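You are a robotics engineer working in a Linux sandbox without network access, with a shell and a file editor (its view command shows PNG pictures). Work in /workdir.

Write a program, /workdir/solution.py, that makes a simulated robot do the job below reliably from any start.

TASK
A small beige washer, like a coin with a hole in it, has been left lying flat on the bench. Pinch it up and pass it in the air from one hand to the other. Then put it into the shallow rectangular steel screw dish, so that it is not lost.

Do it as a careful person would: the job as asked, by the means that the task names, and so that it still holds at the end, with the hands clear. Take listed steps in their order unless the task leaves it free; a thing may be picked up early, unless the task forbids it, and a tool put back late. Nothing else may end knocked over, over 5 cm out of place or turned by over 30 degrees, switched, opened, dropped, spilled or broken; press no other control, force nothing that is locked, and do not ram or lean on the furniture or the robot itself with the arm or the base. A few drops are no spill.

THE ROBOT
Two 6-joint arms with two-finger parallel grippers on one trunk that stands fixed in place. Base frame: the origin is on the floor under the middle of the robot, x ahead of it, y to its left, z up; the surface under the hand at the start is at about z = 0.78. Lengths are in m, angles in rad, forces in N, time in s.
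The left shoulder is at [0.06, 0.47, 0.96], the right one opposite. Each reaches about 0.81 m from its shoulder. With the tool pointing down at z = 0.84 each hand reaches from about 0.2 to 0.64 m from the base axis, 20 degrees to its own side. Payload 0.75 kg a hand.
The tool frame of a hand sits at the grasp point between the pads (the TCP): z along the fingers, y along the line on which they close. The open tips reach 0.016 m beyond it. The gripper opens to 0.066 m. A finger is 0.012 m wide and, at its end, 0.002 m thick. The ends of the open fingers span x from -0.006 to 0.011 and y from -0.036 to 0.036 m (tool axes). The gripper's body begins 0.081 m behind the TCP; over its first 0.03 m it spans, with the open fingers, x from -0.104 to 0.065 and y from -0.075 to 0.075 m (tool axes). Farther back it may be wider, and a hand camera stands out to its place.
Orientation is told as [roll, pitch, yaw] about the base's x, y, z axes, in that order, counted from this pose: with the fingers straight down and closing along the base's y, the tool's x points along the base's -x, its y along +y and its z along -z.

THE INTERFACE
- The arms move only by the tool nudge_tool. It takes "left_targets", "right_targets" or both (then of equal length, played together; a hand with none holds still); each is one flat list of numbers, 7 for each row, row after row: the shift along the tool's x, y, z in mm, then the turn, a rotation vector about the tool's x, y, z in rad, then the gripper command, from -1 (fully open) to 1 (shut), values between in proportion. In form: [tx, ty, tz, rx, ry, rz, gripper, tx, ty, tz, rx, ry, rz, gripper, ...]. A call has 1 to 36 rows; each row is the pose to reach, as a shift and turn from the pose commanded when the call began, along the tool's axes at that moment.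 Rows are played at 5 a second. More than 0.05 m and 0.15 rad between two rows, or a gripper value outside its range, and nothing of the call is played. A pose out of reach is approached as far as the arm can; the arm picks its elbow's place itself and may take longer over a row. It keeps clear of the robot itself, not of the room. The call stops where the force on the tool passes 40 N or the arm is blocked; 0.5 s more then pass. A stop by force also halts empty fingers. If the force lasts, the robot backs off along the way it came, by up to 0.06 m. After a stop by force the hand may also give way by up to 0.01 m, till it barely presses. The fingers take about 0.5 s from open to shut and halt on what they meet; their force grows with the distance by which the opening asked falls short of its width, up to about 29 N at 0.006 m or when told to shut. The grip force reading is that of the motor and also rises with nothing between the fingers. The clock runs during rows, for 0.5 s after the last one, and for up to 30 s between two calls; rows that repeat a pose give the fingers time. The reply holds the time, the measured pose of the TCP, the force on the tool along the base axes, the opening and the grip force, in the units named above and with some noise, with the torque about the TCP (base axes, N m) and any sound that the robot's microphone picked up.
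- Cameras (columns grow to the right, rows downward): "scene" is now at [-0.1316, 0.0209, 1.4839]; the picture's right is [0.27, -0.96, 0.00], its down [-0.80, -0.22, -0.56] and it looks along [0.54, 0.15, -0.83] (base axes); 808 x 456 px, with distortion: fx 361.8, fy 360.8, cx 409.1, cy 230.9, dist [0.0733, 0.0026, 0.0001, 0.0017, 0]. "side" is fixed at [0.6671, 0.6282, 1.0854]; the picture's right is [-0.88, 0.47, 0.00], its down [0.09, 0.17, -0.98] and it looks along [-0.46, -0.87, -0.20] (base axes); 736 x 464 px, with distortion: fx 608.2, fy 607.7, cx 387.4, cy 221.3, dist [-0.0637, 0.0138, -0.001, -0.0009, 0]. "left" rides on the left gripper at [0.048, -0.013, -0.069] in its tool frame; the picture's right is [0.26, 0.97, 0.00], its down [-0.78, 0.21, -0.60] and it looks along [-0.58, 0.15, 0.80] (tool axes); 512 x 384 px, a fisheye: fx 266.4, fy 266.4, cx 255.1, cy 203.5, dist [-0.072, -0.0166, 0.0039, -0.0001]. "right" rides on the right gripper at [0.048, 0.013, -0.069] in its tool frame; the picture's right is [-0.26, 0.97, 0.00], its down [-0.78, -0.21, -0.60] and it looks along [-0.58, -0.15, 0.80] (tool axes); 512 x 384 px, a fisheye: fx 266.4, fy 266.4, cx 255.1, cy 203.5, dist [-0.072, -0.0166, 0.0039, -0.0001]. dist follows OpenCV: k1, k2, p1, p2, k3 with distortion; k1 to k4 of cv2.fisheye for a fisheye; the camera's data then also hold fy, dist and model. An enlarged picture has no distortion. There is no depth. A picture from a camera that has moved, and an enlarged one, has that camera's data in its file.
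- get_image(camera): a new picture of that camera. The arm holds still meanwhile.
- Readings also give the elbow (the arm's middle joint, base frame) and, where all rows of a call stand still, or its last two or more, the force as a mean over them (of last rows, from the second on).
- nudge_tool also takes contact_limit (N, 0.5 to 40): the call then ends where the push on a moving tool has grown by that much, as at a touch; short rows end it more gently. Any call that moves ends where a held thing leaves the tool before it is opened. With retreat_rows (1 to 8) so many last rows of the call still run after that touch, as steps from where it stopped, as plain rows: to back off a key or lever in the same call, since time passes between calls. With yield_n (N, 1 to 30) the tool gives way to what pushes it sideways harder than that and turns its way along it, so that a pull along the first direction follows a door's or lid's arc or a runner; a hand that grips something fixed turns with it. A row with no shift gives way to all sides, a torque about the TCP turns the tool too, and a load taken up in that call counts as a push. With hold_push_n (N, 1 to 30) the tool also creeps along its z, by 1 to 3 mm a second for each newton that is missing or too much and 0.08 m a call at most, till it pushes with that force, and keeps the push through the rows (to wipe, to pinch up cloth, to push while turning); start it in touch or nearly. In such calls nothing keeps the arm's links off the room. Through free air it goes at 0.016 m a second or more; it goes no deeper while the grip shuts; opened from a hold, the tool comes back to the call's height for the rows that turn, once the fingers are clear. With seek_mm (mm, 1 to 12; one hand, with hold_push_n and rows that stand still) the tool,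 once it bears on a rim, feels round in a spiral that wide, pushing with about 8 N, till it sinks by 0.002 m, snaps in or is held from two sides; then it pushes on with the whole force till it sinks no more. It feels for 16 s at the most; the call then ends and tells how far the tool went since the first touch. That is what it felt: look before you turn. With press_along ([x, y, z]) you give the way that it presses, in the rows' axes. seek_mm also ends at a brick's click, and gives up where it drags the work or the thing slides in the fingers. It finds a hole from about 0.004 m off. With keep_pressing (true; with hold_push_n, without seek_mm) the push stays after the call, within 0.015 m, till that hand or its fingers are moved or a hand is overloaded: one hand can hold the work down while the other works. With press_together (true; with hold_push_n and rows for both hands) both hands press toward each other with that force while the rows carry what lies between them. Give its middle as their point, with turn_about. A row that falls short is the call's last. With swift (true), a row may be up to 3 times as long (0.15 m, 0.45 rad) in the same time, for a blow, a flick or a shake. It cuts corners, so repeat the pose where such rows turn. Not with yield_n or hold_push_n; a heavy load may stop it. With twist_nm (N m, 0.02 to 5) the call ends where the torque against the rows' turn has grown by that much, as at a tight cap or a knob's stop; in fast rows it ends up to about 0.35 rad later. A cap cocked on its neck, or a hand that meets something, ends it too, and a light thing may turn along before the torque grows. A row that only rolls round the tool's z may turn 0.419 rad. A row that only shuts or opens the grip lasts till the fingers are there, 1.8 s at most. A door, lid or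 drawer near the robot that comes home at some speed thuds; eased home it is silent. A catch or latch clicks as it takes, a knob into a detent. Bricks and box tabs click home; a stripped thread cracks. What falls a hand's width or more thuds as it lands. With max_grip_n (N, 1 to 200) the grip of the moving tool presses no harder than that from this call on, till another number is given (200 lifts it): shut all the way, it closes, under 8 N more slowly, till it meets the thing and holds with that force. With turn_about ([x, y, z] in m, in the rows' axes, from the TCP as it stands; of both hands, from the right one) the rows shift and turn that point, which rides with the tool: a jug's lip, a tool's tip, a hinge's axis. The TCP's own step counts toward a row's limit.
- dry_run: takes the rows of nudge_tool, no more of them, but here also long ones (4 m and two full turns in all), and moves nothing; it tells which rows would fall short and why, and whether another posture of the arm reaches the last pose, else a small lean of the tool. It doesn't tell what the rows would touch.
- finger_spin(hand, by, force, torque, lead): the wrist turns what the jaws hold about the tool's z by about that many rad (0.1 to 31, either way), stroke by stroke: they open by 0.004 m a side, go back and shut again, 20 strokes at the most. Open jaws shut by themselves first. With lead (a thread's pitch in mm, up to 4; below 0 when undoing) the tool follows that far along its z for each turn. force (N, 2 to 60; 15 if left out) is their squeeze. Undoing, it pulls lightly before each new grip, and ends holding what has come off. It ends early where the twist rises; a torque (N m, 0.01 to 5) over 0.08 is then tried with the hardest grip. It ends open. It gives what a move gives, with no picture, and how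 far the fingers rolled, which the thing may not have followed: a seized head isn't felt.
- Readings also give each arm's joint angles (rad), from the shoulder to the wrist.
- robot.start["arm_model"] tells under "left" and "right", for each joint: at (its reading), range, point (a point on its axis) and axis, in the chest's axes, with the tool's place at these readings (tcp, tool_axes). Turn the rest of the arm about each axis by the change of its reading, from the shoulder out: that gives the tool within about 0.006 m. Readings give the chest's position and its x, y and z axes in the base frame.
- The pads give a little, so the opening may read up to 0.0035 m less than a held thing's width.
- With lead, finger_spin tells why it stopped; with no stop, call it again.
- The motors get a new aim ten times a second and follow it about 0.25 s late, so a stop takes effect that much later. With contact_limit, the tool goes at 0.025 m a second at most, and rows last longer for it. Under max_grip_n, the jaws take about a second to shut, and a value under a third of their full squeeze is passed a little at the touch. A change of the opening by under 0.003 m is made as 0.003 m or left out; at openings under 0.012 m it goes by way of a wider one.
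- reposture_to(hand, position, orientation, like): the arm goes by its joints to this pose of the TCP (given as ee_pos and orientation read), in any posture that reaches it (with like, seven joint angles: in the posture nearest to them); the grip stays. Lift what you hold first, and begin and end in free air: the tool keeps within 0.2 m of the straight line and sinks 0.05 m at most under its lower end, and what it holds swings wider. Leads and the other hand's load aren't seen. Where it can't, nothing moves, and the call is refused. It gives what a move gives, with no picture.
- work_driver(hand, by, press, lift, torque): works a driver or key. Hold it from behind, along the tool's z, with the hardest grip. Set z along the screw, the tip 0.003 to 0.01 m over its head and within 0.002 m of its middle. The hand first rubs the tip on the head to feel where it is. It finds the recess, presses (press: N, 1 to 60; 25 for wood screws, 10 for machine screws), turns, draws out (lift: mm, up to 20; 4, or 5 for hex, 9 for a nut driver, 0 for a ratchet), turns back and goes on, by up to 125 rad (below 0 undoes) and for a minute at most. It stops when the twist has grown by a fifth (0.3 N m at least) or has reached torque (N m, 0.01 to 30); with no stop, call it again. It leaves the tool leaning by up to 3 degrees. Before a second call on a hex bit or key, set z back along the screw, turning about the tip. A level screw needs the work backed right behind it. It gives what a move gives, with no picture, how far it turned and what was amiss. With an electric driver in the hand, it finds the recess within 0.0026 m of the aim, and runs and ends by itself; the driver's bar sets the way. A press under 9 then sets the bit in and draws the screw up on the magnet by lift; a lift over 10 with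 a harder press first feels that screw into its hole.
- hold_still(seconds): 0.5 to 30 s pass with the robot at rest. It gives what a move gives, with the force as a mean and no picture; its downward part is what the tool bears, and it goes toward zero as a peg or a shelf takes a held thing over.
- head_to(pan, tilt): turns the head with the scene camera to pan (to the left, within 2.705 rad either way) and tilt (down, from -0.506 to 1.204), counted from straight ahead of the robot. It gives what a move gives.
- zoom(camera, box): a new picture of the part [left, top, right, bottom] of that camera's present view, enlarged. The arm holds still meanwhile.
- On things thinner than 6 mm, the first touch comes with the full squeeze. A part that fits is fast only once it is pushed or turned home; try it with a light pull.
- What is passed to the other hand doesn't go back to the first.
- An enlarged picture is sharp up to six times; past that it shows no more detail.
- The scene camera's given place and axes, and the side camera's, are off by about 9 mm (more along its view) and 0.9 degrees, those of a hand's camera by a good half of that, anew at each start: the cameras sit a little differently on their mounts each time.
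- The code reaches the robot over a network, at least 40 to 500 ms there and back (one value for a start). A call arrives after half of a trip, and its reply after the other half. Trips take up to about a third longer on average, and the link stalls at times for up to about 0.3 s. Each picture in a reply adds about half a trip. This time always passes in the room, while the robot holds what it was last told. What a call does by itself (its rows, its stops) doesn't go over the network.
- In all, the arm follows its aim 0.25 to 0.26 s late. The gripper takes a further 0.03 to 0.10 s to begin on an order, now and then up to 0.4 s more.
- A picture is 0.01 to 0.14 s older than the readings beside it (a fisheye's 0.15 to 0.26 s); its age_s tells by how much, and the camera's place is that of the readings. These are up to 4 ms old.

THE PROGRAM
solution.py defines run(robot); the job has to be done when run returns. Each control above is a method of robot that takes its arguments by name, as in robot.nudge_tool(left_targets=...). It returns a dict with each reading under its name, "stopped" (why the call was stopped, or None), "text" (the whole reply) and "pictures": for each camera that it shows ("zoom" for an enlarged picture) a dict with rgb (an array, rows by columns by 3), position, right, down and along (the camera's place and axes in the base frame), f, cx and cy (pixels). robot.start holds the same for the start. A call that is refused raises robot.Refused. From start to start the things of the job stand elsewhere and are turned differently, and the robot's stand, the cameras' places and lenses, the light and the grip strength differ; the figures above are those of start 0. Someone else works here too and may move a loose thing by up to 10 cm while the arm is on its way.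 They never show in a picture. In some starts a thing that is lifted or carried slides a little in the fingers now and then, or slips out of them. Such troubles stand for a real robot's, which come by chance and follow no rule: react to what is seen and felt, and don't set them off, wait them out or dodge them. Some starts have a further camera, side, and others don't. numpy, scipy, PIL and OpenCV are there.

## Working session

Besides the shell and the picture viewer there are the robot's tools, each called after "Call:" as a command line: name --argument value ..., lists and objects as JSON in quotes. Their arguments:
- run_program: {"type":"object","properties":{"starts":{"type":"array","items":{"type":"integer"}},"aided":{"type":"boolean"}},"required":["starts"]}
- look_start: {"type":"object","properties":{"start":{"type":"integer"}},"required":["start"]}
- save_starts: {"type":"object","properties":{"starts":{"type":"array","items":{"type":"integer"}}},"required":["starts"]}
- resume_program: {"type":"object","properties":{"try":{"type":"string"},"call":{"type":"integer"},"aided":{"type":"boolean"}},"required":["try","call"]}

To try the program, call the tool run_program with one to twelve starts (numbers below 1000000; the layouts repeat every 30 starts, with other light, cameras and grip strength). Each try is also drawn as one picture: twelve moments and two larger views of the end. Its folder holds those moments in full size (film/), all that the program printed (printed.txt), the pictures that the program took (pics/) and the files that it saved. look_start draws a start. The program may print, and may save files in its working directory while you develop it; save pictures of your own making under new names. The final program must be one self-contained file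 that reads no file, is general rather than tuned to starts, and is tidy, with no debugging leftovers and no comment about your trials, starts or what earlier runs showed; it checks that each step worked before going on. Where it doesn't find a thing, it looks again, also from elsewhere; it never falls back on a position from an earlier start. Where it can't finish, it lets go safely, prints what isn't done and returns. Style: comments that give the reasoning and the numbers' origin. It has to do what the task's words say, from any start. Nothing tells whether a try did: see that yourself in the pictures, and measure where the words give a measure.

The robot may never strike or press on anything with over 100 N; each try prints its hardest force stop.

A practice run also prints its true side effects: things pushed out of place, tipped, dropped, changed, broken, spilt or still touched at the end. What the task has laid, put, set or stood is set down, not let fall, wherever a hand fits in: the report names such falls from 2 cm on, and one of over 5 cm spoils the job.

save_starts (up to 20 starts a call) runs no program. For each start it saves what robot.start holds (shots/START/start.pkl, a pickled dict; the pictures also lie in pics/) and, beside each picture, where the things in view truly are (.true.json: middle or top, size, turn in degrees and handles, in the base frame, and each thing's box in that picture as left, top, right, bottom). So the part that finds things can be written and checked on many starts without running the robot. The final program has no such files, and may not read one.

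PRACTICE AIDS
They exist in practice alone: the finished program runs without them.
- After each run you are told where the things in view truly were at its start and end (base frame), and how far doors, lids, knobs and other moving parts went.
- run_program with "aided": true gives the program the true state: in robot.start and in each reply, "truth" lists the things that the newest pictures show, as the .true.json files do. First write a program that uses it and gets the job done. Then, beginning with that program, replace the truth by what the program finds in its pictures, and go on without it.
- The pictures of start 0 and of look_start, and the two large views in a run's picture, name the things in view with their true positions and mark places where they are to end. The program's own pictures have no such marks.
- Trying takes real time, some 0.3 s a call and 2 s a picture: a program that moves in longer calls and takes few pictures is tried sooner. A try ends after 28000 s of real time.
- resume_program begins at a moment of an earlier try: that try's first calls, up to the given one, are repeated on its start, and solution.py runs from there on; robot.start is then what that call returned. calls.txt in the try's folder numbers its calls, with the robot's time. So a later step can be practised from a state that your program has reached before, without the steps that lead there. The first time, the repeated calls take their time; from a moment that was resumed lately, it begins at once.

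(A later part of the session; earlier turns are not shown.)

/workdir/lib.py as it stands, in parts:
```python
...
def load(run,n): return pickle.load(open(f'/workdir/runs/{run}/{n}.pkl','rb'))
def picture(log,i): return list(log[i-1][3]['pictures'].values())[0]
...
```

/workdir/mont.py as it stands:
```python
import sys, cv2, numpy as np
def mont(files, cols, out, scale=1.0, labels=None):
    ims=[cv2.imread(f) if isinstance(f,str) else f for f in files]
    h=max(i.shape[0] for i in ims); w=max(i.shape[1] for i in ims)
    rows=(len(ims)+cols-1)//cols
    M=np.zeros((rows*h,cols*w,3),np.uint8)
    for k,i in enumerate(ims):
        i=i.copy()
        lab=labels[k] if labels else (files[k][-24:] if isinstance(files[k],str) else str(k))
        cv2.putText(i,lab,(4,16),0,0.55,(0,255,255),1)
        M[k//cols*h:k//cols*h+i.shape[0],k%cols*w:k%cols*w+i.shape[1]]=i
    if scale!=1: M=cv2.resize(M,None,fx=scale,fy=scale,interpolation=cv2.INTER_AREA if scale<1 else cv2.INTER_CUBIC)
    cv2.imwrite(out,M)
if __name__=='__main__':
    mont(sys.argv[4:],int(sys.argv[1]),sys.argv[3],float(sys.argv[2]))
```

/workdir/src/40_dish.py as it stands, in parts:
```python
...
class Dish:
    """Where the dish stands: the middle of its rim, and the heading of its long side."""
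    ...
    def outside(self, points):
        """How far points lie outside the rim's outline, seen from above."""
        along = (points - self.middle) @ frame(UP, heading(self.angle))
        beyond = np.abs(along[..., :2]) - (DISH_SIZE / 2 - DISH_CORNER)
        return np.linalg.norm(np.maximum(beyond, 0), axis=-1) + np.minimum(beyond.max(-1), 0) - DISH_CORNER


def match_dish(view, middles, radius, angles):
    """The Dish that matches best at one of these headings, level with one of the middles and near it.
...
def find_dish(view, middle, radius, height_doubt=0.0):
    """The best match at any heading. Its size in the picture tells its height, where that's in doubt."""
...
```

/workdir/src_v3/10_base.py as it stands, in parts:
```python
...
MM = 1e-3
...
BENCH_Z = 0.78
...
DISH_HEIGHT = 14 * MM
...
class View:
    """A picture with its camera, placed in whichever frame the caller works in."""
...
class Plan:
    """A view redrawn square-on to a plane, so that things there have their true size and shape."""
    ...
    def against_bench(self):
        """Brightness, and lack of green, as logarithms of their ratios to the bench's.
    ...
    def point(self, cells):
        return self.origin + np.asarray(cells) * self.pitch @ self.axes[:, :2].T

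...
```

```bash
cd /workdir; cat src/20_tips.py src/30_washer.py dev.py; cat showdish.py sheet.py lib.py
```

```text
# --------------------------------------------------------------------------
# Seeing the fingertips
# --------------------------------------------------------------------------

def camera_mount(hand):
    """Place and axes of a hand's camera in its tool frame, as the task sheet gives them."""
    s = SIDE[hand]
    return (np.array([48.0, -13.0 * s, -69.5]) * MM,
            frame([-0.577, 0.153 * s, 0.802], np.array([0.256 * s, 0.967, 0.0])))


def fingertip_outline(opening):
    """Points on the last 12 mm of the fingers' outline as their camera sees it, with tangents."""
    points, tangents = [], []
    for s in (1, -1):
        far = TIP + [-TIP_HALF_WIDTH, s * opening / 2, 0]
        near = TIP + [TIP_HALF_WIDTH, s * opening / 2, 0]
        outer = near + [0, s * TIP_THICKNESS, 0]
        corners = [far + 12 * MM * np.array([-0.334, s * 0.09, -1]), far, near, outer,
                   outer + 12 * MM * np.array([0.192, s * 0.45, -1])]
        for a, b, count in zip(corners, corners[1:], (12, 10, 2, 12)):
            for t in np.arange(1, count + 1) / (count + 1):
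                points.append(a + (b - a) * t)
                tangents.append(s * unit(b - a))
    return np.array(points), np.array(tangents)


def outline_in(view, points, tangents):
    """An outline's pixels, and there its outward normals."""
    pixels = view.project(points)
    along = unit(view.project(points + 0.1 * MM * tangents) - pixels)
    return pixels, np.stack([along[..., 1], -along[..., 0]], -1)


def locate_camera(view, opening):
    """The camera's true place and axes in the tool frame, from the dark fingertips in its picture.

    view stands at the nominal mount. Returns None unless both fingers' outlines fit.
    """
    points, tangents = fingertip_outline(opening)
    grey = view.smoothed(0.8).mean(-1)
    # Coarse: the mount is off by up to 15 mm across the view and 30 mm along it. Both fingers
    # have to stand out, and one bright edge mustn't outweigh the rest, hence log and clip.
    log = np.log(grey + 10)
    across = np.arange(-15.4, 15.5, 0.7) * MM
    best, shift = -1.0, None
    for depth in np.arange(-30, 30.1, 1.5) * MM:
        shifts = np.stack(np.meshgrid(across, across, [depth]), -1).reshape(-1, 3) @ view.axes.T
        pixels, normals = outline_in(view, points[::2] - shifts[:, None], tangents[::2])
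        step = np.clip(sample(log, pixels + 4 * normals) - sample(log, pixels - 4 * normals), -0.5, 0.5)
        score = step.reshape(len(shifts), 2, -1).mean(2).min(1)
        if score.max() > best:
            best, shift = score.max(), shifts[score.argmax()]

    def moved(x):
        return view.placed(view.position + x[:3] * MM, turn(x[3:] * MM) @ view.axes)

    x = np.r_[shift / MM, 0, 0, 0]
    for reach in (8, 4, 3):
        pixels, normals = outline_in(moved(x), points, tangents)
        offsets = np.arange(-reach, reach + 0.1, 0.25)
        rise = np.gradient(sample(grey, pixels[:, None] + normals[:, None] * offsets[:, None]), axis=1)
        edges = pixels + normals * offsets[rise.argmax(1)][:, None]
        usable = view.shows(edges, reach) & (rise.max(1) > 0.5)

        def misfit(x):
            return np.sum((moved(x).project(points) - edges) * normals, 1) * usable

        # The mount's axes are off by about 9 mrad; edges are good to half a pixel.
        x = least_squares(lambda x: np.r_[misfit(x) / 0.5, x[3:] / 9], x, loss="soft_l1").x
    fitting = (usable & (np.abs(misfit(x)) < 1.2)).reshape(2, -1).mean(1)
    return (moved(x).position, moved(x).axes) if fitting.min() > 0.6 else None


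# --------------------------------------------------------------------------
# Seeing the washer
# --------------------------------------------------------------------------

def axes_about(normal):
    return frame(normal, np.eye(3)[np.argmin(np.abs(normal))])


def edge_directions(image, valid, sigma, grain):
    """Edges as complex numbers at twice their angle, of length 1 where they exceed `grain` medians.

    Their strength is left out, as the washer is hardly brighter than the bench and shadows cross it.
    """
    down, right = np.gradient(cv2.GaussianBlur(image, (0, 0), sigma))
    slope = right + 1j * down
    return slope ** 2 / (np.abs(slope) ** 2 + (grain * np.median(np.abs(slope[valid])) + 1e-3) ** 2) * valid


def ring_kernel(radius):
    """Weights along a circle (radius in cells) that add up to 1, and each one's angle."""
    offsets = np.arange(-int(radius) - 3, int(radius) + 4)
    spokes = offsets + 1j * offsets[:, None]
    ring = np.exp(-(np.abs(spokes) - radius) ** 2)
    return ring / ring.sum(), np.angle(spokes)


def roundness(edges, radius):
    """For each cell, the share of a circle round it that edges run along."""
    ring, angle = ring_kernel(radius)
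    return fftconvolve(edges, ring * np.exp(-2j * angle), "same").real


def washer_candidates(view):
    """Places on the bench that look like the washer: score, middle of the underside, hole showing.

    The score is about 1 for the plain face and 1.6 for the holed one.
    """
    plan = Plan(view, SEARCH_MIDDLE + WASHER_THICKNESS * UP, np.eye(3), SEARCH_HALF_SIZE, 0.8 * MM)
    brightness, tint = plan.against_bench()
    bright_edges, tint_edges = edge_directions(brightness, plan.valid, 0.7, 4), edge_directions(tint, plan.valid, 1.5, 2)
    rim = 8.6 * MM / plan.pitch   # between the chamfer's two edges
    hole = roundness(bright_edges, HOLE_RADIUS / plan.pitch)
    score = roundness(bright_edges, rim) + roundness(tint_edges, rim) + 0.5 * np.maximum(hole, 0)
    # Its face has to be beige all round, which rules out knobs, plugs and loops of lead.
    beige = np.exp(-((tint - 0.02) / 0.06) ** 2 - (brightness / 1.2) ** 2) * plan.valid
    score *= fftconvolve(beige, ring_kernel(0.65 * rim)[0], "same")
    return [(score[row, column], plan.point([column, row]) - WASHER_THICKNESS * UP, hole[row, column] > 0.4)
            for column, row in peaks(score, int(2 * rim), 4)]


def circle_guesses(view, centre, normal, radii, doubt):
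    """Places within about `doubt` of the centre where edges run along circles of these radii, best first."""
    plan = Plan(view, centre, axes_about(normal), WASHER_RADIUS + 2 * MM + 1.3 * doubt, 0.3 * MM)
    edges = edge_directions(plan.grey, plan.valid, 0.7, 4)
    most = doubt / np.linalg.norm(centre - view.position)
    scales = np.linspace(1 - most, 1 + most, 2 * int(most / 0.025) + 3)
    scores = np.array([sum(roundness(edges, scale * radius / plan.pitch) for radius in radii) for scale in scales])
    dbg('   guess', scores.max() / len(radii))  #dbg
    return [view.position + (plan.point([column, row]) - view.position) / scales[scores[:, row, column].argmax()]
            for column, row in peaks(scores.max(0), int(WASHER_RADIUS / plan.pitch), 2)]


def spoke_edges(view, image, centre, normal, holed):
    """Rays through the edges that 72 spokes from the centre cross: the hole's, and the rim's."""
    radii = np.arange(1.5, 11.0, 0.04) * MM
    spokes = heading(np.arange(72) * np.pi / 36) @ axes_about(normal).T
    profiles = sample(image, view.project(centre + spokes[:, None] * radii[:, None]))
    change = np.linalg.norm(np.gradient(profiles, axis=1), axis=2)
    grain = np.median(change[:, (radii > 4.5 * MM) & (radii < 6.8 * MM)])
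    sharp = ndimage.white_tophat(change, size=(1, 17))   # most shadows have soft edges
    edge = (change == ndimage.maximum_filter1d(change, 7, axis=1)) & (sharp > 3.5 * grain)
    edge[:, [0, -1]] = False
    in_hole = change * (radii < 4.5 * MM)
    hole = edge & (in_hole > 0.4 * in_hole.max(1, keepdims=True)) & holed
    # The face is even, so its rim is the first edge on the way out (a chamfer has two);
    # what lies beyond may be anything, such as the wires of the fan's grille.
    rim = edge & (radii > 6.8 * MM)
    rim &= np.cumsum(rim, 1) <= 1 + holed
    rays = []
    for chosen in (hole, rim):
        spoke, index = np.nonzero(chosen)
        radius = np.interp(peak_position(change[spoke], index), np.arange(len(radii)), radii)
        rays.append(centre + spokes[spoke] * radius[:, None] - view.position)
    return rays


def fit_washer(view, centre, normal, holed, slack):
    """Fits the washer's face to edges within `slack` mm of a guess: how many fit, its centre and its normal.

    The ring's size tells its distance to about 0.5 mm, and its ellipse the normal to a degree.
    """
    circles = HOLED_FACE if holed else PLAIN_FACE
    distance = np.linalg.norm(centre - view.position)
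    image = view.smoothed(max(0.7, 0.08 * MM * view.focal[0] / distance))
    across = axes_about(normal)[:, :2]

    def pose(x):
        return centre + x[:3] * MM, unit(normal + across @ x[3:])

    def off_circle(x, rays, radius, depth):
        c, n = pose(x)
        c = c - view.position - depth * n
        reach = np.linalg.norm(rays * (c @ n / (rays @ n))[:, None] - c, axis=1)
        # Reckoned at the guess's distance, or a nearer ring would always fit better.
        return (reach - radius) * distance / np.linalg.norm(c)

    def misfits(x):
        face, behind = (off_circle(x, rim, *circle) for circle in circles)
        shows = (face > 0) & (np.abs(behind) < face)   # the edge behind only shows outside the face
        return off_circle(x, hole, HOLE_RADIUS, 0.0), np.where(shows, behind, face)

    # Each stage: how far off (mm) edges of the hole and of the rim still count, and how far the
    # normal may stray. The hole's strong edge comes first; it tells the chamfer's two apart.
    if holed:
        stages = [(0.3 * slack, 100, 0.012), (0.05, 100, 0.012)]
    else:
        stages = [(100, slack, 0.02), (100, 0.4, 0.03), (100, 0.15, 0.04)]
    stages += [(0.05, 0.15, 0.06), (0.05, 0.08, 0.06)]
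    x = np.zeros(5)
    for hole_slack, rim_slack, lean in stages:
        hole, rim = spoke_edges(view, image, *pose(x), holed)
        # Pads that sink into the rim, and their shadows, leave edges inside the true one.
        rim = rim[misfits(x)[1] > -1.2 * rim_slack * MM - 0.05 * MM]

        def residuals(x):
            on_hole, on_rim = misfits(x)
            return np.r_[on_hole / (hole_slack * MM), on_rim / (rim_slack * MM), x[:3] / 5, x[3:] / lean]

        x = least_squares(residuals, x, loss="cauchy", x_scale="jac").x
    on_hole, on_rim = (np.sum(np.abs(misfit) < 0.12 * MM) for misfit in misfits(x))
    dbg('   fit', on_hole, on_rim, x)  #dbg
    DEBUG.setdefault('fits', {})[tuple(pose(x)[0])] = dict(pose=pose(x), rays=(hole[:len(hole) * holed], rim), mis=misfits(x), n=(on_hole, on_rim))  #dbg
    DEBUG.update(DEBUG['fits'][tuple(pose(x)[0])])  #dbg
    return on_rim * (on_hole >= 30 * holed), *pose(x)


def find_washer(view, centre, normals, doubt, holed):
    """Centre and normal of the washer's face, if it's within about `doubt` of where it's expected; else None.

    Of the 72 spokes, 36 to 70 fit on the washer, as fingers hide some, and under 25 on other things.
    """
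    radii = [HOLED_FACE[0, 0], HOLE_RADIUS] if holed else [PLAIN_FACE[0, 0]]
    most, best = 33, None
    for normal in normals:
        for guess, slack in product(circle_guesses(view, centre, normal, radii, doubt), (1.0, 2.0)):
            count, *fit = fit_washer(view, guess, normal, holed, slack)
            if count > most and np.linalg.norm(fit[0] - centre) < 2 * doubt + 3 * MM:
                most, best = count, fit
        if most >= 48:
            break
    if best: DEBUG.update(DEBUG['fits'][tuple(best[0])])  #dbg
    DEBUG['fits'] = {}  #dbg
    return best

# ---- development wrapper ----
import pickle, traceback, time
_out = []
_rob = [None]
def dbg(*a):
    with np.printoptions(precision=3 if any(isinstance(x,(list,tuple)) for x in a) else 2, suppress=True, linewidth=250, legacy='1.25'):
        _out.append('[%d] ' % len(_rob[0].log) + ' '.join('%.4g' % x if isinstance(x, (float, np.floating)) else str(x) for x in a))
_cases = []
def case(kind, *a): _cases.append((len(_rob[0].log), kind, a))
class Logged:
    def __init__(s, r): s.r = r; s.start = r.start; s.Refused = r.Refused; s.log = []
    def __getattr__(s, n):
        def f(**k):
            o = getattr(s.r, n)(**k); s.log.append((n, '', k, o)); return o
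        return f
_run = run
def run(robot):
    r = _rob[0] = Logged(robot); t = time.process_time()
    try: _run(r)
    except Exception:
        _out.append(traceback.format_exc()); print(_out[-1][-300:])
    finally:
        dbg('cpu', time.process_time() - t)
        open('dbg.txt', 'w').write('\n'.join(_out) + '\n'); pickle.dump(r.log, open('log.pkl', 'wb')); pickle.dump(_cases, open('cases.pkl', 'wb')); pickle.dump(robot.start, open('start.pkl', 'wb'))
from lib import *
def outline(d):
    a=np.radians(np.arange(0,360,3)); u=heading(a); lo,hi=np.zeros(len(a)),np.full(len(a),0.08)
    for _ in range(20):
        m=(lo+hi)/2; o=d.outside(d.middle+u*m[:,None])>0; hi=np.where(o,m,hi); lo=np.where(o,lo,m)
    return d.middle+u*lo[:,None]
ims=[];lab=[]
for run in sys.argv[1:]:
    L=load(run,'log')
    for n,k,a in load(run,'cases'):
        if k in('dish','dish2'):
            v=View(picture(L,n),a[0],a[1])
            d=find_dish(v,np.r_[a[2][:2],BENCH_Z+DISH_HEIGHT],0.14,24*MM) if k=='dish' else match_dish(v,[a[2]],9*MM,a[3]+np.radians(np.arange(-6,7,2)))
            im=np.ascontiguousarray(v.picture['rgb'][...,::-1]).copy()
            for p in v.project(outline(d)): cv2.circle(im,tuple(int(x) for x in np.round(np.clip(p,-9,2000))),1,(0,0,255),-1)
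            ims.append(im); lab.append('%s %d %.2f'%(run[-7:],n,d.match))
mont(ims,4,'v/a.png',0.75,lab)
import sys
from ld import *
def sheet(run,sel=None,cols=5,w=320,out='v/a.png'):
    L=pickle.load(open(f'runs/{run}/log.pkl','rb')); ims=[];lab=[]
    for i,(n,t,k,o) in enumerate(L):
        for c,p in o.get('pictures',{}).items():
            if sel and not (sel[0]<=i+1<=sel[1]): continue
            im=bgr(p); s=w/max(im.shape[:2]); ims.append(cv2.resize(im,None,fx=s,fy=s,interpolation=cv2.INTER_AREA)); lab.append(f"{i+1} {k['camera']}")
    mont(ims,cols,out,1.0,lab)
if __name__=='__main__':
    a=sys.argv; sheet(a[1],(int(a[2]),int(a[3])) if len(a)>3 else None,int(a[4]) if len(a)>4 else 5,int(a[5]) if len(a)>5 else 320,a[6] if len(a)>6 else 'v/a.png')
import pickle,time,sys,glob,os
VERB=[False]
def dbg(*a):
    if VERB[0]: print(*a)
def case(*a): pass
for f in sorted(glob.glob('/workdir/src/[0-9]*.py')): exec(compile(open(f).read(),f,'exec'))
from mont import mont
np.set_printoptions(linewidth=220,suppress=True,precision=2)
def load(run,n): return pickle.load(open(f'/workdir/runs/{run}/{n}.pkl','rb'))
def picture(log,i): return list(log[i-1][3]['pictures'].values())[0]
def overlay(v,size=320):
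    D=DEBUG; c=D['pose'][0]; u=v.project(c); k=int(14*MM*v.focal[0]/np.linalg.norm(c-v.position)); s=size/(2*k)
    im=cv2.getRectSubPix(np.ascontiguousarray(v.picture['rgb'][...,::-1]),(2*k,2*k),(float(u[0]),float(u[1]))); im=cv2.resize(im,(size,size))
    for rr,m in zip(D['rays'],D['mis']):
        for p,e in zip(v.project(v.position+rr),m): cv2.circle(im,tuple(int(a) for a in np.round((p-u+k)*s-0.5)),1,(0,255,0) if abs(e)<0.12e-3 else (0,0,255),-1)
    return im
def dish_overlay(v,r):
    im=np.ascontiguousarray(v.picture['rgb'][...,::-1]).copy(); A=frame(UP,heading(r[2]))
    a=np.radians(np.arange(0,360,3)); d=heading(a); lo,hi=np.zeros(len(a)),np.full(len(a),0.08)
    for _ in range(20):
        m=(lo+hi)/2; o=off_rim(d*m[:,None])>0; hi=np.where(o,m,hi); lo=np.where(o,lo,m)
    for p in v.project(r[1]+(d*lo[:,None])@A.T): cv2.circle(im,tuple(int(x) for x in np.round(np.clip(p,-9,2000))),1,(0,0,255),-1)
    return im
```

```bash
cd /workdir; ls runs/017_start32; grep -n -E "dish|SETBACK|down" runs/017_start32/dbg.txt | cut -c1-260; python3 showdish.py 017_start32
```

```text
calls.txt
cases.pkl
dbg.txt
film
film.png
log.pkl
pics
printed.txt
solution.py
start.pkl
124:[61] dish 0.5951 [639.12 168.34 762.  ] 85
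132:[64] dish2 0.06997 [ 9. -9.  0.] 0.3092 [ 19.5 -76.5   0. ]
133:[64] SETBACK the dish has been moved
137:[67] dish 0.4528 [645.19 164.03 786.  ] 74
145:[70] dish2 0.3345 [1.5 3.  0. ] 0.3306 [1.5 3.  0. ]
148:[73] dish2 0.3417 [0. 0. 0.] 0.3407 [1.5 1.5 0. ]
149:[73] down at [ 5.15 -8.11 18.77] -28.04
151:[76] dish2 0.3239 [-3. -3.  0.] 0.3361 [ 88.5 -87.    0. ]
158:[77] in dish (array([ 6.625, -5.789, 20.723]), -26.795093414399382)
```

```bash
cd /workdir; head -3 runs/017_start32/dbg.txt | cut -c1-600; grep -n survey runs/017_start32/dbg.txt | cut -c1-600; python3 - <<'E'
from lib import *
L=load('017_start32','log')
for i,(n,_,k,o) in enumerate(L[:6]): print(i+1,n,list(o.get('pictures',{})))
import cv2
cv2.imwrite('v/b.png',picture(L,5)['rgb'][...,::-1])
E
```

```text
[1]   move left err mrad [ -0.179 -30.655   8.232   0.     -6.754  -3.373] tip [-4.04   1.301  5.266] F [7.8, -8.0, 9.3]
[2]   move right err mrad [ -7.111 -23.995   4.66    0.     -6.024  -7.98 ] tip [-0.91  -2.817  4.66 ] F [8.1, 8.5, 7.4]
[5] survey [(1.5608109047868906, array([0.406, 0.005, 0.78 ]), True), (0.5411219064691868, array([0.36 , 0.288, 0.78 ]), False), (0.5260337446520654, array([0.345, 0.302, 0.78 ]), False)] 0.5638 [654.  172.5 794. ] 85
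3:[5] survey [(1.5608109047868906, array([0.406, 0.005, 0.78 ]), True), (0.5411219064691868, array([0.36 , 0.288, 0.78 ]), False), (0.5260337446520654, array([0.345, 0.302, 0.78 ]), False)] 0.5638 [654.  172.5 794. ] 85
1 nudge_tool []
2 nudge_tool []
3 head_to []
4 get_image ['scene']
5 zoom ['zoom']
6 nudge_tool []
```

View /workdir/v/a.png

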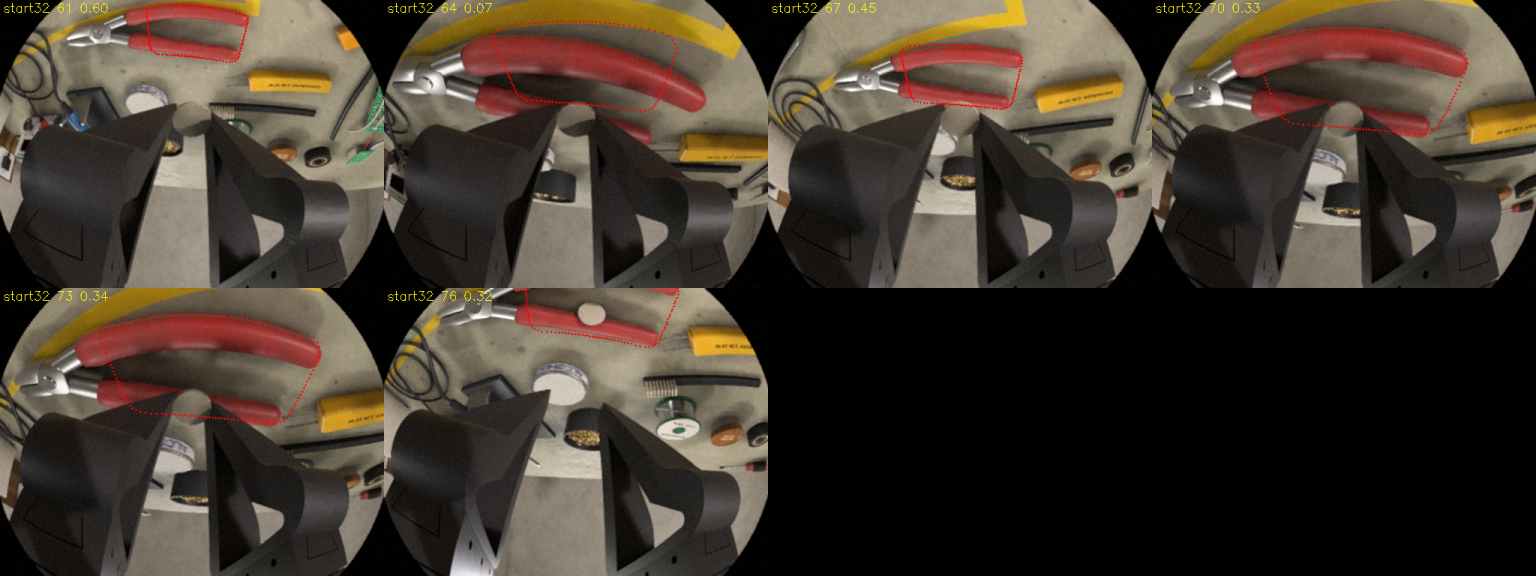

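View /workdir/v/b.png

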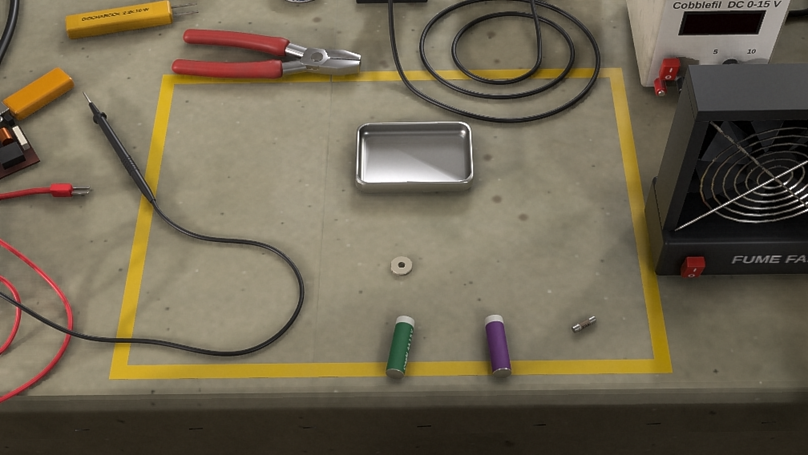

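```bash
cd /workdir; cat t_dish3.py | head -40; ls runs/*/cases.pkl | wc -l; ls shots/2 shots/2/pics; cat shots/2/pics/*scene.true.json | head -c 1200; python3 - <<'E'
from lib import *
L=load('017_start32','log')
v=View(picture(L,5))
d=find_dish(v,np.array([0.5,0,BENCH_Z+DISH_HEIGHT]),0.06); print(d.match,d.middle,d.angle)
p=Plan(v,d.middle,np.eye(3),0.12,1.5e-3)
b,t=p.against_bench()
log=np.log(p.rgb+10); blue=log[...,2]-log[...,:2].mean(-1); blue-=np.median(blue)
ims=[p.rgb[...,::-1].astype(np.uint8)]+[np.repeat(np.clip(128+x,0,255).astype(np.uint8)[...,None],3,-1) for x in (t*1500,blue*500,b*100)]
mont([cv2.resize(i,None,fx=2,fy=2) for i in ims],4,'v/a.png',1.0,['rgb','green','blue','bright'])
E
```

```text
from lib import *
class R: pass
r_=R(); r_.start=load('009_start3','start'); L=load('009_start3','log'); rd=dict(r_.start); h=Hand(r_,rd,'left')
nom=camera_mount('left'); h.mount=(nom[0]+nom[1]@np.array([-0.57,-0.03,-0.87])*MM,nom[1]); ims=[]
for i,(n,t,k,o) in enumerate(L):
    rd.update(o)
    if i+1 in (46,48,54):
        v=View(picture(L,i+1),*h.camera()); r=find_dish(v,np.array([0.49,0,0.794]),0.17,np.arange(-24,25,12)*MM)
        pl=Plan(v,np.array([0.49,0,0.80]),np.eye(3),0.17,1.5*MM); b,t=pl.against_bench(); st=(np.clip(t / 0.03, 0, 1) - 0.5) * np.clip(2 * b + 2.4, 0, 1) * pl.valid
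        ims.append(np.vstack([dish_overlay(v,r)[:300],cv2.cvtColor(cv2.resize(((st+0.5)*255).astype(np.uint8),(512,512)),cv2.COLOR_GRAY2BGR)]))
mont(ims,3,'v/a.png')
42
shots/2:
pics
start.pkl

shots/2/pics:
000_left.json
000_left.png
000_left.true.json
000_right.json
000_right.png
000_right.true.json
000_scene.json
000_scene.png
000_scene.true.json
000_side.json
000_side.png
000_side.true.json
{"time_s": 0.0, "things": [{"name": "washer", "centre": [0.379, 0.011, 0.781], "size": [0.018, 0.018, 0.003], "yaw": -48.0, "tilt": 0, "foot_top_z": [0.78, 0.783], "box": [356, 301, 362, 308]}, {"name": "screw dish", "top": [0.49, 0.0, 0.783], "size": [0.084, 0.056], "yaw": -90.0}, {"name": "fan rotor", "centre": [0.397, -0.26, 0.885], "moves": "turns", "axis": [1.0, 0.0, 0.0], "pivot": [0.397, -0.26, 0.885], "now": -0.0, "shut_open": [0.0, 360.0], "box": [433, 249, 470, 274]}, {"name": "scorched fuse", "centre": [0.321, -0.13, 0.783], "size": [0.02, 0.005, 0.005], "yaw": -60.0, "tilt": 15, "foot_top_z": [0.779, 0.786]}, {"name": "battery", "centre": [0.3, -0.062, 0.787], "size": [0.05, 0.014, 0.014], "yaw": 5.0, "tilt": 15, "foot_top_z": [0.778, 0.795], "box": [385, 314, 394, 332]}, {"name": "fume fan switch", "centre": [0.359, -0.215, 0.802], "handles": [[0.355, -0.215, 0.802]], "moves": "turns", "axis": [0.0, 1.0, 0.0], "pivot": [0.363, -0.215, 0.803], "now": -12.0, "shut_open": [-12.0, 12.0], "box": [434, 288, 440, 295]}, {"name": "fume fan", "centre": [0.4, -0.26, 0.867], "size": [0.14, 0.07, 0.175], "yaw": -90.0, "tilt": 0, "foot_top_z": [0.78, 0.955], "box": [422, 233, 481, 0.6113801890746531 [ 0.52 -0.01  0.79] 1.5707963267948966
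```

View /workdir/v/a.png

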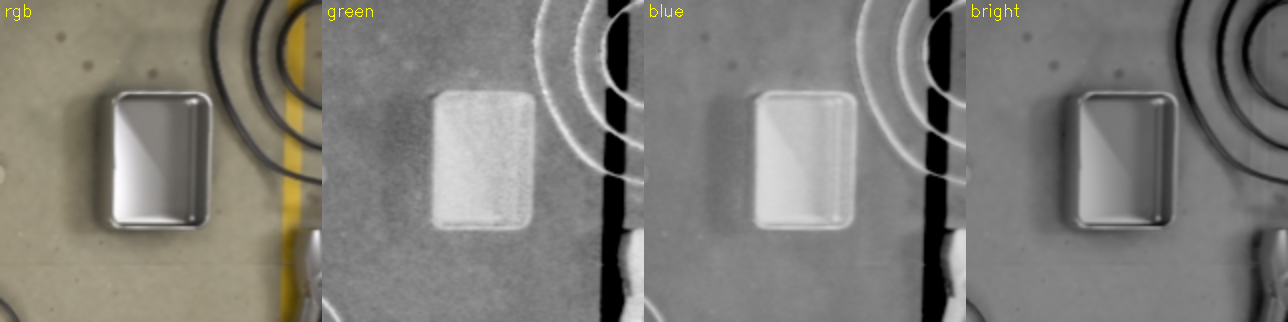

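```bash
cd /workdir; cat t_dish2.py; cat > t_col.py <<'E'
from lib import *
import json
out=[]
for f in sorted(glob.glob('runs/*/cases.pkl')):
    run=f.split('/')[1]; L=load(run,'log'); st=int(run.split('start')[1])%30
    th=[t for t in json.load(open(f'shots/{st}/pics/000_scene.true.json'))['things'] if t['name']=='screw dish']
    for n,k,a in load(run,'cases'):
        if k=='survey':
            v=View(picture(L,n)); m=np.r_[th[0]['top'][:2],0.794] if th else np.array([0.49,0,0.794])
            d=find_dish(v,m,0.11 if n>6 else 0.04)
        elif k=='dish':
            if len(a)<4: continue
            v=View(picture(L,n),a[0],a[1]); d=find_dish(v,np.r_[a[2][:2],BENCH_Z+DISH_HEIGHT],0.14,24*MM)
        elif k=='dish2':
            v=View(picture(L,n),a[0],a[1]); d=match_dish(v,[a[2]],9*MM,a[3]+np.radians(np.arange(-6,7,2)))
        else: continue
        out.append((run,n,k,v.picture,v.position,v.axes,d.middle,d.angle,d.match,a))
pickle.dump(out,open('dishes.pkl','wb'))
print(len(out))
E
time python3 t_col.py
```

```text
from lib import *
old=Plan.against_bench
def mk(frac,q):
  def new(self):
    log = np.log(self.rgb + 10)
    lit = self.valid & (self.grey >= frac*np.percentile(self.grey[self.valid],75))
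    b,t = log.mean(-1), log @ np.float32([0.5, -1, 0.5])
    return b-np.percentile(b[lit],60), t-np.percentile(t[lit],q)
  return new
R={}
for d in sorted(glob.glob('runs/*')):
    run=os.path.basename(d)
    if not os.path.exists(d+'/cases.pkl') or run<sys.argv[1]: continue
    L=load(run,'log')
    for n,k,a in load(run,'cases'):
        if k not in('survey','dish','dish2'): continue
        out=[]
        for f in (old,mk(0.5,35),mk(0.6,25)):
            Plan.against_bench=f
            if k=='survey':
                v=View(picture(L,n)); out.append([find_dish(v,SEARCH_MIDDLE+DISH_HEIGHT*UP,0.26).match,washer_candidates(v)[0][0],washer_candidates(v)[1][0]])
            elif k=='dish':
                v=View(picture(L,n),a[0],a[1]); D=find_dish(v,np.r_[a[2][:2],BENCH_Z+DISH_HEIGHT],0.14,24*MM); out.append([D.match,0,0])
            else:
                v=View(picture(L,n),a[0],a[1]); s=match_dish(v,[a[2]],9*MM,a[3]+np.radians(np.arange(-6,7,2))); b=find_dish(v,a[2],0.12); out.append([s.match,s.match/b.match,0])
        R.setdefault(k,[]).append((run,n,out))
for k,r in R.items():
    A=np.array([x[2] for x in r]); print(k,len(r))
    for va in range(3): print('  v',va,'low',np.sort(A[:,va,0])[:5],'med %.2f'%np.median(A[:,va,0]),np.sort(A[:,va,1])[:4],np.sort(A[:,va,2])[-3:])
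    print('  worst',[(r[i][0],r[i][1]) for i in np.argsort(A[:,0,0])[:4]])
228
real	0m48.702s
user	0m46.448s
sys	0m1.716s
```

```bash
cd /workdir; cat > t_col2.py <<'E'
from lib import *
D=pickle.load(open('dishes.pkl','rb'))
R={}
for run,n,k,pic,pos,ax,m,ang,match,a in D:
    if run=='017_start32' and k!='survey': continue
    v=View(pic,pos,ax); d=Dish(m,ang)
    p=Plan(v,m,np.eye(3),0.26+0.069 if k=='survey' else 0.2,1.5*MM)
    pts=p.point(np.moveaxis(np.indices(p.grey.shape)[::-1],0,-1)); o=d.outside(pts)
    log=np.log(p.rgb+10); lit=p.valid&(p.grey>=np.median(p.grey[p.valid]))
    ch=np.stack([log.mean(-1),log@np.float32([0.5,-1,0.5]),log@np.float32([-1,0,1])],-1)
    ch-=np.median(ch[lit],0)
    ok=p.valid&(ch[...,0]>-0.7)
    i=ch[ok&(o<-3*MM)]; e=ch[ok&(o>4*MM)&(o<12*MM)]
    if len(i)<20 or len(e)<20: continue
    R.setdefault(k,[]).append(np.r_[np.median(i,0),np.percentile(i[:,1:],10,0),np.percentile(i[:,1:],90,0),np.median(e,0),np.percentile(e[:,1:],10,0),np.percentile(e[:,1:],90,0)])
np.set_printoptions(precision=3)
for k,r in R.items():
    r=np.array(r); print(k,len(r),' in: bright,green,blue | 10% | 90% || out')
    for q in (0,10,50,90,100): print(q,np.percentile(r,q,0))
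E
python3 t_col2.py
```

```text
dish 37  in: bright,green,blue | 10% | 90% || out
0 [-0.158  0.036  0.126  0.004 -0.031  0.043  0.147 -0.188 -0.006 -0.008 -0.02  -0.062  0.003  0.015]
10 [-0.093  0.038  0.132  0.021  0.036  0.044  0.154 -0.157 -0.003 -0.002 -0.015 -0.052  0.006  0.022]
50 [-0.015  0.042  0.151  0.035  0.109  0.048  0.171 -0.085 -0.     0.004 -0.012 -0.025  0.01   0.034]
90 [ 0.088  0.046  0.166  0.038  0.124  0.054  0.188 -0.007  0.003  0.012 -0.007 -0.017  0.019  0.047]
100 [ 0.168  0.048  0.178  0.04   0.134  0.056  0.344  0.094  0.008  0.019 -0.004 -0.007  0.022  0.076]
survey 110  in: bright,green,blue | 10% | 90% || out
0 [-0.286  0.001 -0.033 -0.184 -0.659  0.022  0.065 -0.217 -0.002 -0.005 -0.028 -0.52   0.007  0.022]
10 [-0.043  0.035  0.113  0.026  0.036  0.041  0.145 -0.141  0.001  0.007 -0.008 -0.024  0.008  0.024]
50 [ 0.003  0.041  0.128  0.031  0.095  0.048  0.164 -0.089  0.003  0.012 -0.004 -0.01   0.01   0.04 ]
90 [ 0.064  0.046  0.147  0.036  0.113  0.06   0.194 -0.047  0.005  0.018 -0.002  0.001  0.014  0.047]
100 [ 0.111  0.05   0.156  0.042  0.12   0.409  0.203 -0.021  0.006  0.021 -0.001  0.003  0.08   0.05 ]
dish2 75  in: bright,green,blue | 10% | 90% || out
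0 [-0.255  0.013  0.06  -0.017 -0.01   0.022  0.102 -0.152 -0.029 -0.049 -0.046 -0.087 -0.002  0.014]
10 [-0.169  0.025  0.111  0.007  0.029  0.037  0.141 -0.05  -0.012 -0.01  -0.026 -0.053  0.004  0.028]
50 [-0.019  0.037  0.136  0.026  0.072  0.044  0.165  0.026 -0.003  0.001 -0.014 -0.028  0.011  0.044]
90 [ 0.102  0.041  0.153  0.033  0.097  0.049  0.189  0.14   0.001  0.01  -0.007 -0.016  0.022  0.068]
100 [ 0.225  0.044  0.168  0.036  0.113  0.056  0.426  0.435  0.006  0.018 -0.005 -0.01   0.067  0.121]
```

```bash
cd /workdir; cat > t_col3.py <<'E'
from lib import *
D=pickle.load(open('dishes.pkl','rb'))
def chroma(p):
    log=np.log(p.rgb+10); lit=p.valid&(p.grey>=np.median(p.grey[p.valid]))
    ch=np.stack([log.mean(-1),log@np.float32([0.5,-1,0.5]),log@np.float32([-1,0,1])],-1)
    return np.moveaxis(ch-np.median(ch[lit],0),-1,0)
def old(p):
    b,t,bl=chroma(p); return (np.clip(t / 0.03, 0, 1) - 0.5) * np.clip(2 * b + 2.4, 0, 1) * p.valid
def mk(lo,hi,w):
    def f(p):
        b,t,bl=chroma(p); t=t/0.042; bl=bl/0.14
        s=np.clip(((t+bl)/2-lo)/(hi-lo),0,1)*(np.abs(t-bl)<w)
        return (s-0.5)*np.clip(2*b+2.4,0,1)*p.valid
    return f
def gauss(w):
    def f(p):
        b,t,bl=chroma(p); t=t/0.042; bl=bl/0.14
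        s=np.clip((1-np.hypot(t-1,bl-1)/w)*2,0,1)
        return (s-0.5)*np.clip(2*b+2.4,0,1)*p.valid
    return f
V={'old':(old,0),'lin':(mk(0.15,0.6,1.2),0),'lin.3':(mk(0.15,0.6,1.2),0.3),'disc1.2':(gauss(1.2),0),'disc1.2f':(gauss(1.2),0.3)}
pitch,corner=1.5*MM,69*MM; cells=round(corner/pitch); offs=np.arange(-cells,cells+1)*pitch
grid=np.stack(np.meshgrid(offs,offs,[0.0]),-1)[:,:,0]
def kern(angle,fill):
    o=Dish(np.zeros(3),angle).outside(grid); across=(o-0.7*MM)/(3*MM); step=-across*np.exp(-across**2/2)
    i,e=np.maximum(step,0),np.maximum(-step,0); f=(o<-3*MM)*1.
    return (1-fill)*i/i.sum()+fill*f/f.sum()-e/e.sum()
R={}
seen={}
for run,n,k,pic,pos,ax,m,ang,match,a in D:
    if k=='survey':
        seen[run]=seen.get(run,0)+1
        if seen[run]>1: continue
    v=View(pic,pos,ax); p=Plan(v,np.r_[0.45,0,m[2]] if k=='survey' else m,np.eye(3),corner+(0.26 if k=='survey' else 0.14),pitch)
    pts=p.point(np.moveaxis(np.indices(p.grey.shape)[::-1],0,-1))[cells:-cells,cells:-cells]; dist=np.linalg.norm((pts-m)[...,:2],axis=-1)
    bad=run=='017_start32' and k!='survey'
    row=[]
    for name,(f,fill) in V.items():
        s=f(p); M=np.max([fftconvolve(s,kern(an,fill),'valid') for an in ang+np.radians(np.arange(0,180,15))],0)
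        row.append([np.nan,M.max(),M.max()] if bad else [M[dist<10*MM].max(),M[(dist>25*MM)].max(),M[dist>110*MM].max()])
    R.setdefault(k,[]).append((run,n,row))
pickle.dump(R,open('v/col3.pkl','wb'))
for k,r in R.items():
    A=np.array([x[2] for x in r]); print(k,len(r))
    for i,name in enumerate(V):
        t=A[:,i,0]; print('  %-9s true'%name,np.sort(t)[:5],'med %.2f'%np.nanmedian(t),' part',np.sort(A[:,i,1])[-3:],' other',np.sort(A[:,i,2])[-4:],' margin',np.sort(t-A[:,i,1])[:3])
E
time python3 t_col3.py
```

```text
dish 39
  old       true [0.51 0.55 0.6  0.61 0.62] med 0.76  part [0.4  0.4  0.56]  other [0.31 0.33 0.38 0.56]  margin [0.25 0.27 0.3 ]
  lin       true [0.46 0.58 0.64 0.64 0.65] med 0.84  part [0.41 0.42 0.43]  other [0.27 0.28 0.29 0.29]  margin [0.2  0.29 0.29]
  lin.3     true [0.47 0.56 0.63 0.65 0.66] med 0.84  part [0.45 0.46 0.47]  other [0.28 0.28 0.29 0.34]  margin [0.19 0.26 0.27]
  disc1.2   true [0.47 0.58 0.64 0.64 0.65] med 0.83  part [0.41 0.42 0.43]  other [0.27 0.27 0.27 0.29]  margin [0.21 0.29 0.3 ]
  disc1.2f  true [0.48 0.57 0.64 0.65 0.66] med 0.84  part [0.45 0.46 0.47]  other [0.28 0.29 0.29 0.3 ]  margin [0.2  0.26 0.28]
survey 39
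  old       true [0.5  0.62 0.63 0.64 0.64] med 0.74  part [0.48 0.48 0.5 ]  other [0.47 0.48 0.48 0.5 ]  margin [-0.    0.14  0.26]
  lin       true [0.59 0.7  0.74 0.74 0.77] med 0.83  part [0.42 0.46 0.52]  other [0.4  0.42 0.46 0.52]  margin [0.28 0.36 0.39]
  lin.3     true [0.59 0.7  0.73 0.76 0.76] med 0.85  part [0.45 0.46 0.46]  other [0.43 0.43 0.46 0.46]  margin [0.23 0.33 0.34]
  disc1.2   true [0.58 0.65 0.74 0.74 0.78] med 0.84  part [0.42 0.44 0.5 ]  other [0.42 0.42 0.44 0.5 ]  margin [0.28 0.35 0.37]
  disc1.2f  true [0.58 0.66 0.74 0.75 0.77] med 0.84  part [0.45 0.45 0.45]  other [0.41 0.42 0.42 0.44]  margin [0.22 0.32 0.37]
dish2 79
  old       true [0.19 0.2  0.24 0.33 0.34] med 0.58  part [0.36 0.37 0.39]  other [0.33 0.34 0.34 0.34]  margin [-0.07 -0.05  0.  ]
  lin       true [0.24 0.32 0.38 0.39 0.4 ] med 0.62  part [0.38 0.4  0.41]  other [0.3  0.31 0.31 0.33]  margin [-0.04  0.07  0.13]
  lin.3     true [0.26 0.33 0.38 0.4  0.42] med 0.64  part [0.42 0.43 0.44]  other [0.31 0.31 0.33 0.34]  margin [-0.04  0.09  0.1 ]
  disc1.2   true [0.25 0.31 0.38 0.39 0.41] med 0.62  part [0.38 0.4  0.41]  other [0.28 0.29 0.3  0.31]  margin [-0.04  0.06  0.13]
  disc1.2f  true [0.27 0.32 0.38 0.41 0.43] med 0.64  part [0.43 0.43 0.44]  other [0.29 0.29 0.3  0.31]  margin [-0.03  0.08  0.09]
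real	1m12.770s
user	1m12.424s
sys	0m0.628s
```

```bash
cd /workdir; cat > t_col4.py <<'E'
exec(open('t_col3.py').read().split('R={}')[0])
R=pickle.load(open('v/col3.pkl','rb')); sel=[]
for k,cnt in (('survey',2),('dish',2),('dish2',3)):
    r=R[k]; A=np.array([x[2] for x in r])
    sel+=[(r[i][0],r[i][1],A[i,1]) for i in np.argsort(A[:,1,0])[:cnt]]
r=R['survey']; A=np.array([x[2] for x in r]); sel+=[(r[i][0],r[i][1],A[i,1]) for i in np.argsort(-A[:,1,2])[:1]]
ims=[];lab=[]
for s in sel:
  for run,n,k,pic,pos,ax,m,ang,match,a in D:
    if (run,n)==s[:2]:
        v=View(pic,pos,ax); p=Plan(v,np.r_[0.45,0,m[2]] if k=='survey' else m,np.eye(3),corner+(0.26 if k=='survey' else 0.07),pitch)
        st=V['lin'][0](p); a_=cv2.resize(np.ascontiguousarray(p.rgb[...,::-1]).astype(np.uint8),(300,300)); b_=cv2.resize(np.repeat(((st+0.5)*255).astype(np.uint8)[...,None],3,-1),(300,300))
        ims.append(np.vstack([a_,b_])); lab.append(f'{run} {n} {s[2]}')
mont(ims,4,'v/a.png',1.0,lab)
E
python3 t_col4.py
```

```text
(no output)
```

View /workdir/v/a.png

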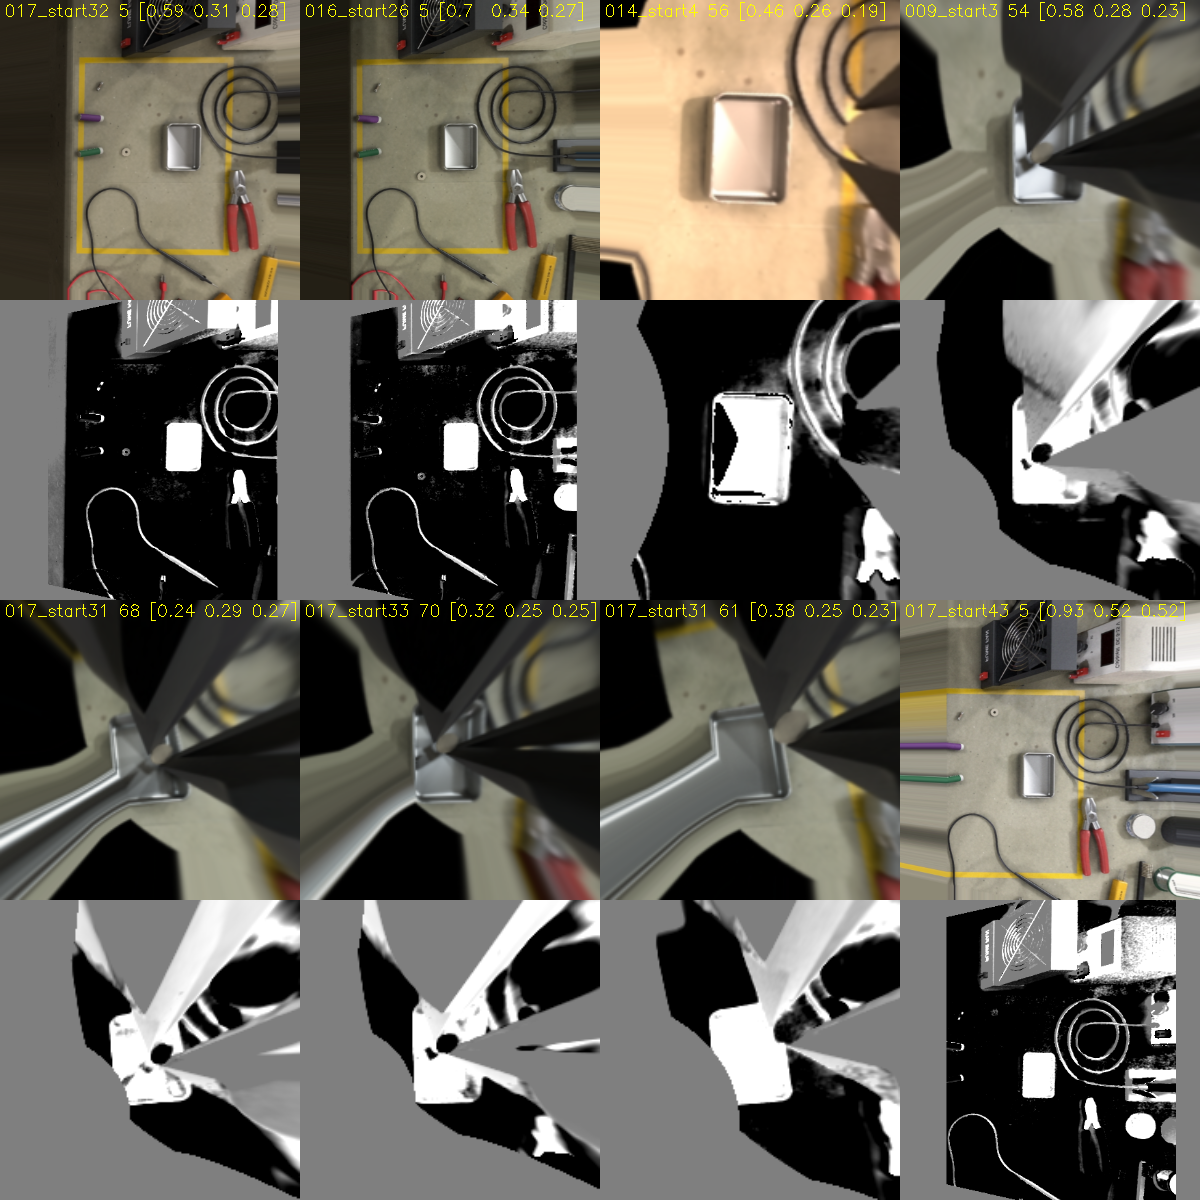

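```bash
cd /workdir; python3 - <<'E'
s=open('t_col3.py').read()
s=s.replace("V={'old':(old,0),'lin':(mk(0.15,0.6,1.2),0),'lin.3':(mk(0.15,0.6,1.2),0.3),'disc1.2':(gauss(1.2),0),'disc1.2f':(gauss(1.2),0.3)}",
'''def one(p):
    b,t,bl=chroma(p); t=t/0.042; bl=bl/0.14
    return (np.clip(t+bl-0.3,0,1)*(t-bl<1.2)-0.5)*np.clip(2*b+2.4,0,1)*p.valid
def mn(k,o,dark=2.4):
  def f(p):
    b,t,bl=chroma(p); t=t/0.042; bl=bl/0.14
    return (np.clip(np.minimum(t,bl)/k-o,0,1)-0.5)*np.clip(2*b+dark,0,1)*p.valid
  return f
V={'one':(one,0),'min.5':(mn(0.5,0),0),'min.6':(mn(0.6,0),0),'min.5o':(mn(0.5,0.2),0),'min.5d':(mn(0.5,0.1,2.0),0)}''')
open('t_col5.py','w').write(s.replace('v/col3.pkl','v/col5.pkl'))
E
time python3 t_col5.py
```

```text
dish 39
  one       true [0.57 0.64 0.64 0.65 0.65] med 0.83  part [0.41 0.41 0.43]  other [0.27 0.28 0.29 0.29]  margin [0.29 0.29 0.32]
  min.5     true [0.55 0.56 0.61 0.61 0.62] med 0.77  part [0.41 0.41 0.41]  other [0.27 0.28 0.28 0.28]  margin [0.27 0.28 0.31]
  min.6     true [0.55 0.55 0.62 0.62 0.62] med 0.79  part [0.4  0.4  0.41]  other [0.26 0.27 0.28 0.29]  margin [0.27 0.29 0.3 ]
  min.5o    true [0.57 0.59 0.64 0.64 0.65] med 0.83  part [0.41 0.41 0.42]  other [0.26 0.27 0.28 0.31]  margin [0.29 0.3  0.35]
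  min.5d    true [0.51 0.55 0.61 0.61 0.62] med 0.77  part [0.4 0.4 0.4]  other [0.25 0.25 0.25 0.3 ]  margin [0.27 0.28 0.29]
survey 39
  one       true [0.6  0.71 0.72 0.73 0.76] med 0.84  part [0.43 0.48 0.53]  other [0.41 0.43 0.48 0.53]  margin [0.3  0.37 0.37]
  min.5     true [0.52 0.61 0.61 0.66 0.68] med 0.75  part [0.42 0.45 0.47]  other [0.41 0.42 0.45 0.47]  margin [0.22 0.28 0.31]
  min.6     true [0.54 0.58 0.65 0.65 0.65] med 0.76  part [0.41 0.48 0.48]  other [0.41 0.41 0.48 0.48]  margin [0.25 0.31 0.31]
  min.5o    true [0.61 0.64 0.7  0.71 0.72] med 0.83  part [0.46 0.53 0.53]  other [0.46 0.46 0.53 0.53]  margin [0.3  0.3  0.35]
  min.5d    true [0.53 0.58 0.64 0.64 0.67] med 0.76  part [0.43 0.45 0.45]  other [0.41 0.43 0.45 0.45]  margin [0.23 0.32 0.32]
dish2 79
  one       true [0.22 0.29 0.37 0.38 0.4 ] med 0.62  part [0.38 0.39 0.4 ]  other [0.3  0.3  0.31 0.32]  margin [-0.07  0.04  0.12]
  min.5     true [0.27 0.29 0.34 0.37 0.38] med 0.59  part [0.39 0.4  0.41]  other [0.29 0.3  0.31 0.32]  margin [0.   0.03 0.09]
  min.6     true [0.23 0.23 0.29 0.37 0.37] med 0.58  part [0.38 0.39 0.39]  other [0.28 0.28 0.31 0.32]  margin [-0.03 -0.01  0.04]
  min.5o    true [0.19 0.2  0.24 0.35 0.35] med 0.60  part [0.38 0.38 0.4 ]  other [0.29 0.3  0.32 0.32]  margin [-0.07 -0.05 -0.01]
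  min.5d    true [0.24 0.24 0.29 0.36 0.37] med 0.59  part [0.37 0.39 0.39]  other [0.27 0.3  0.32 0.32]  margin [-0.03 -0.01  0.07]
real	1m19.063s
user	1m18.375s
sys	0m0.764s
```

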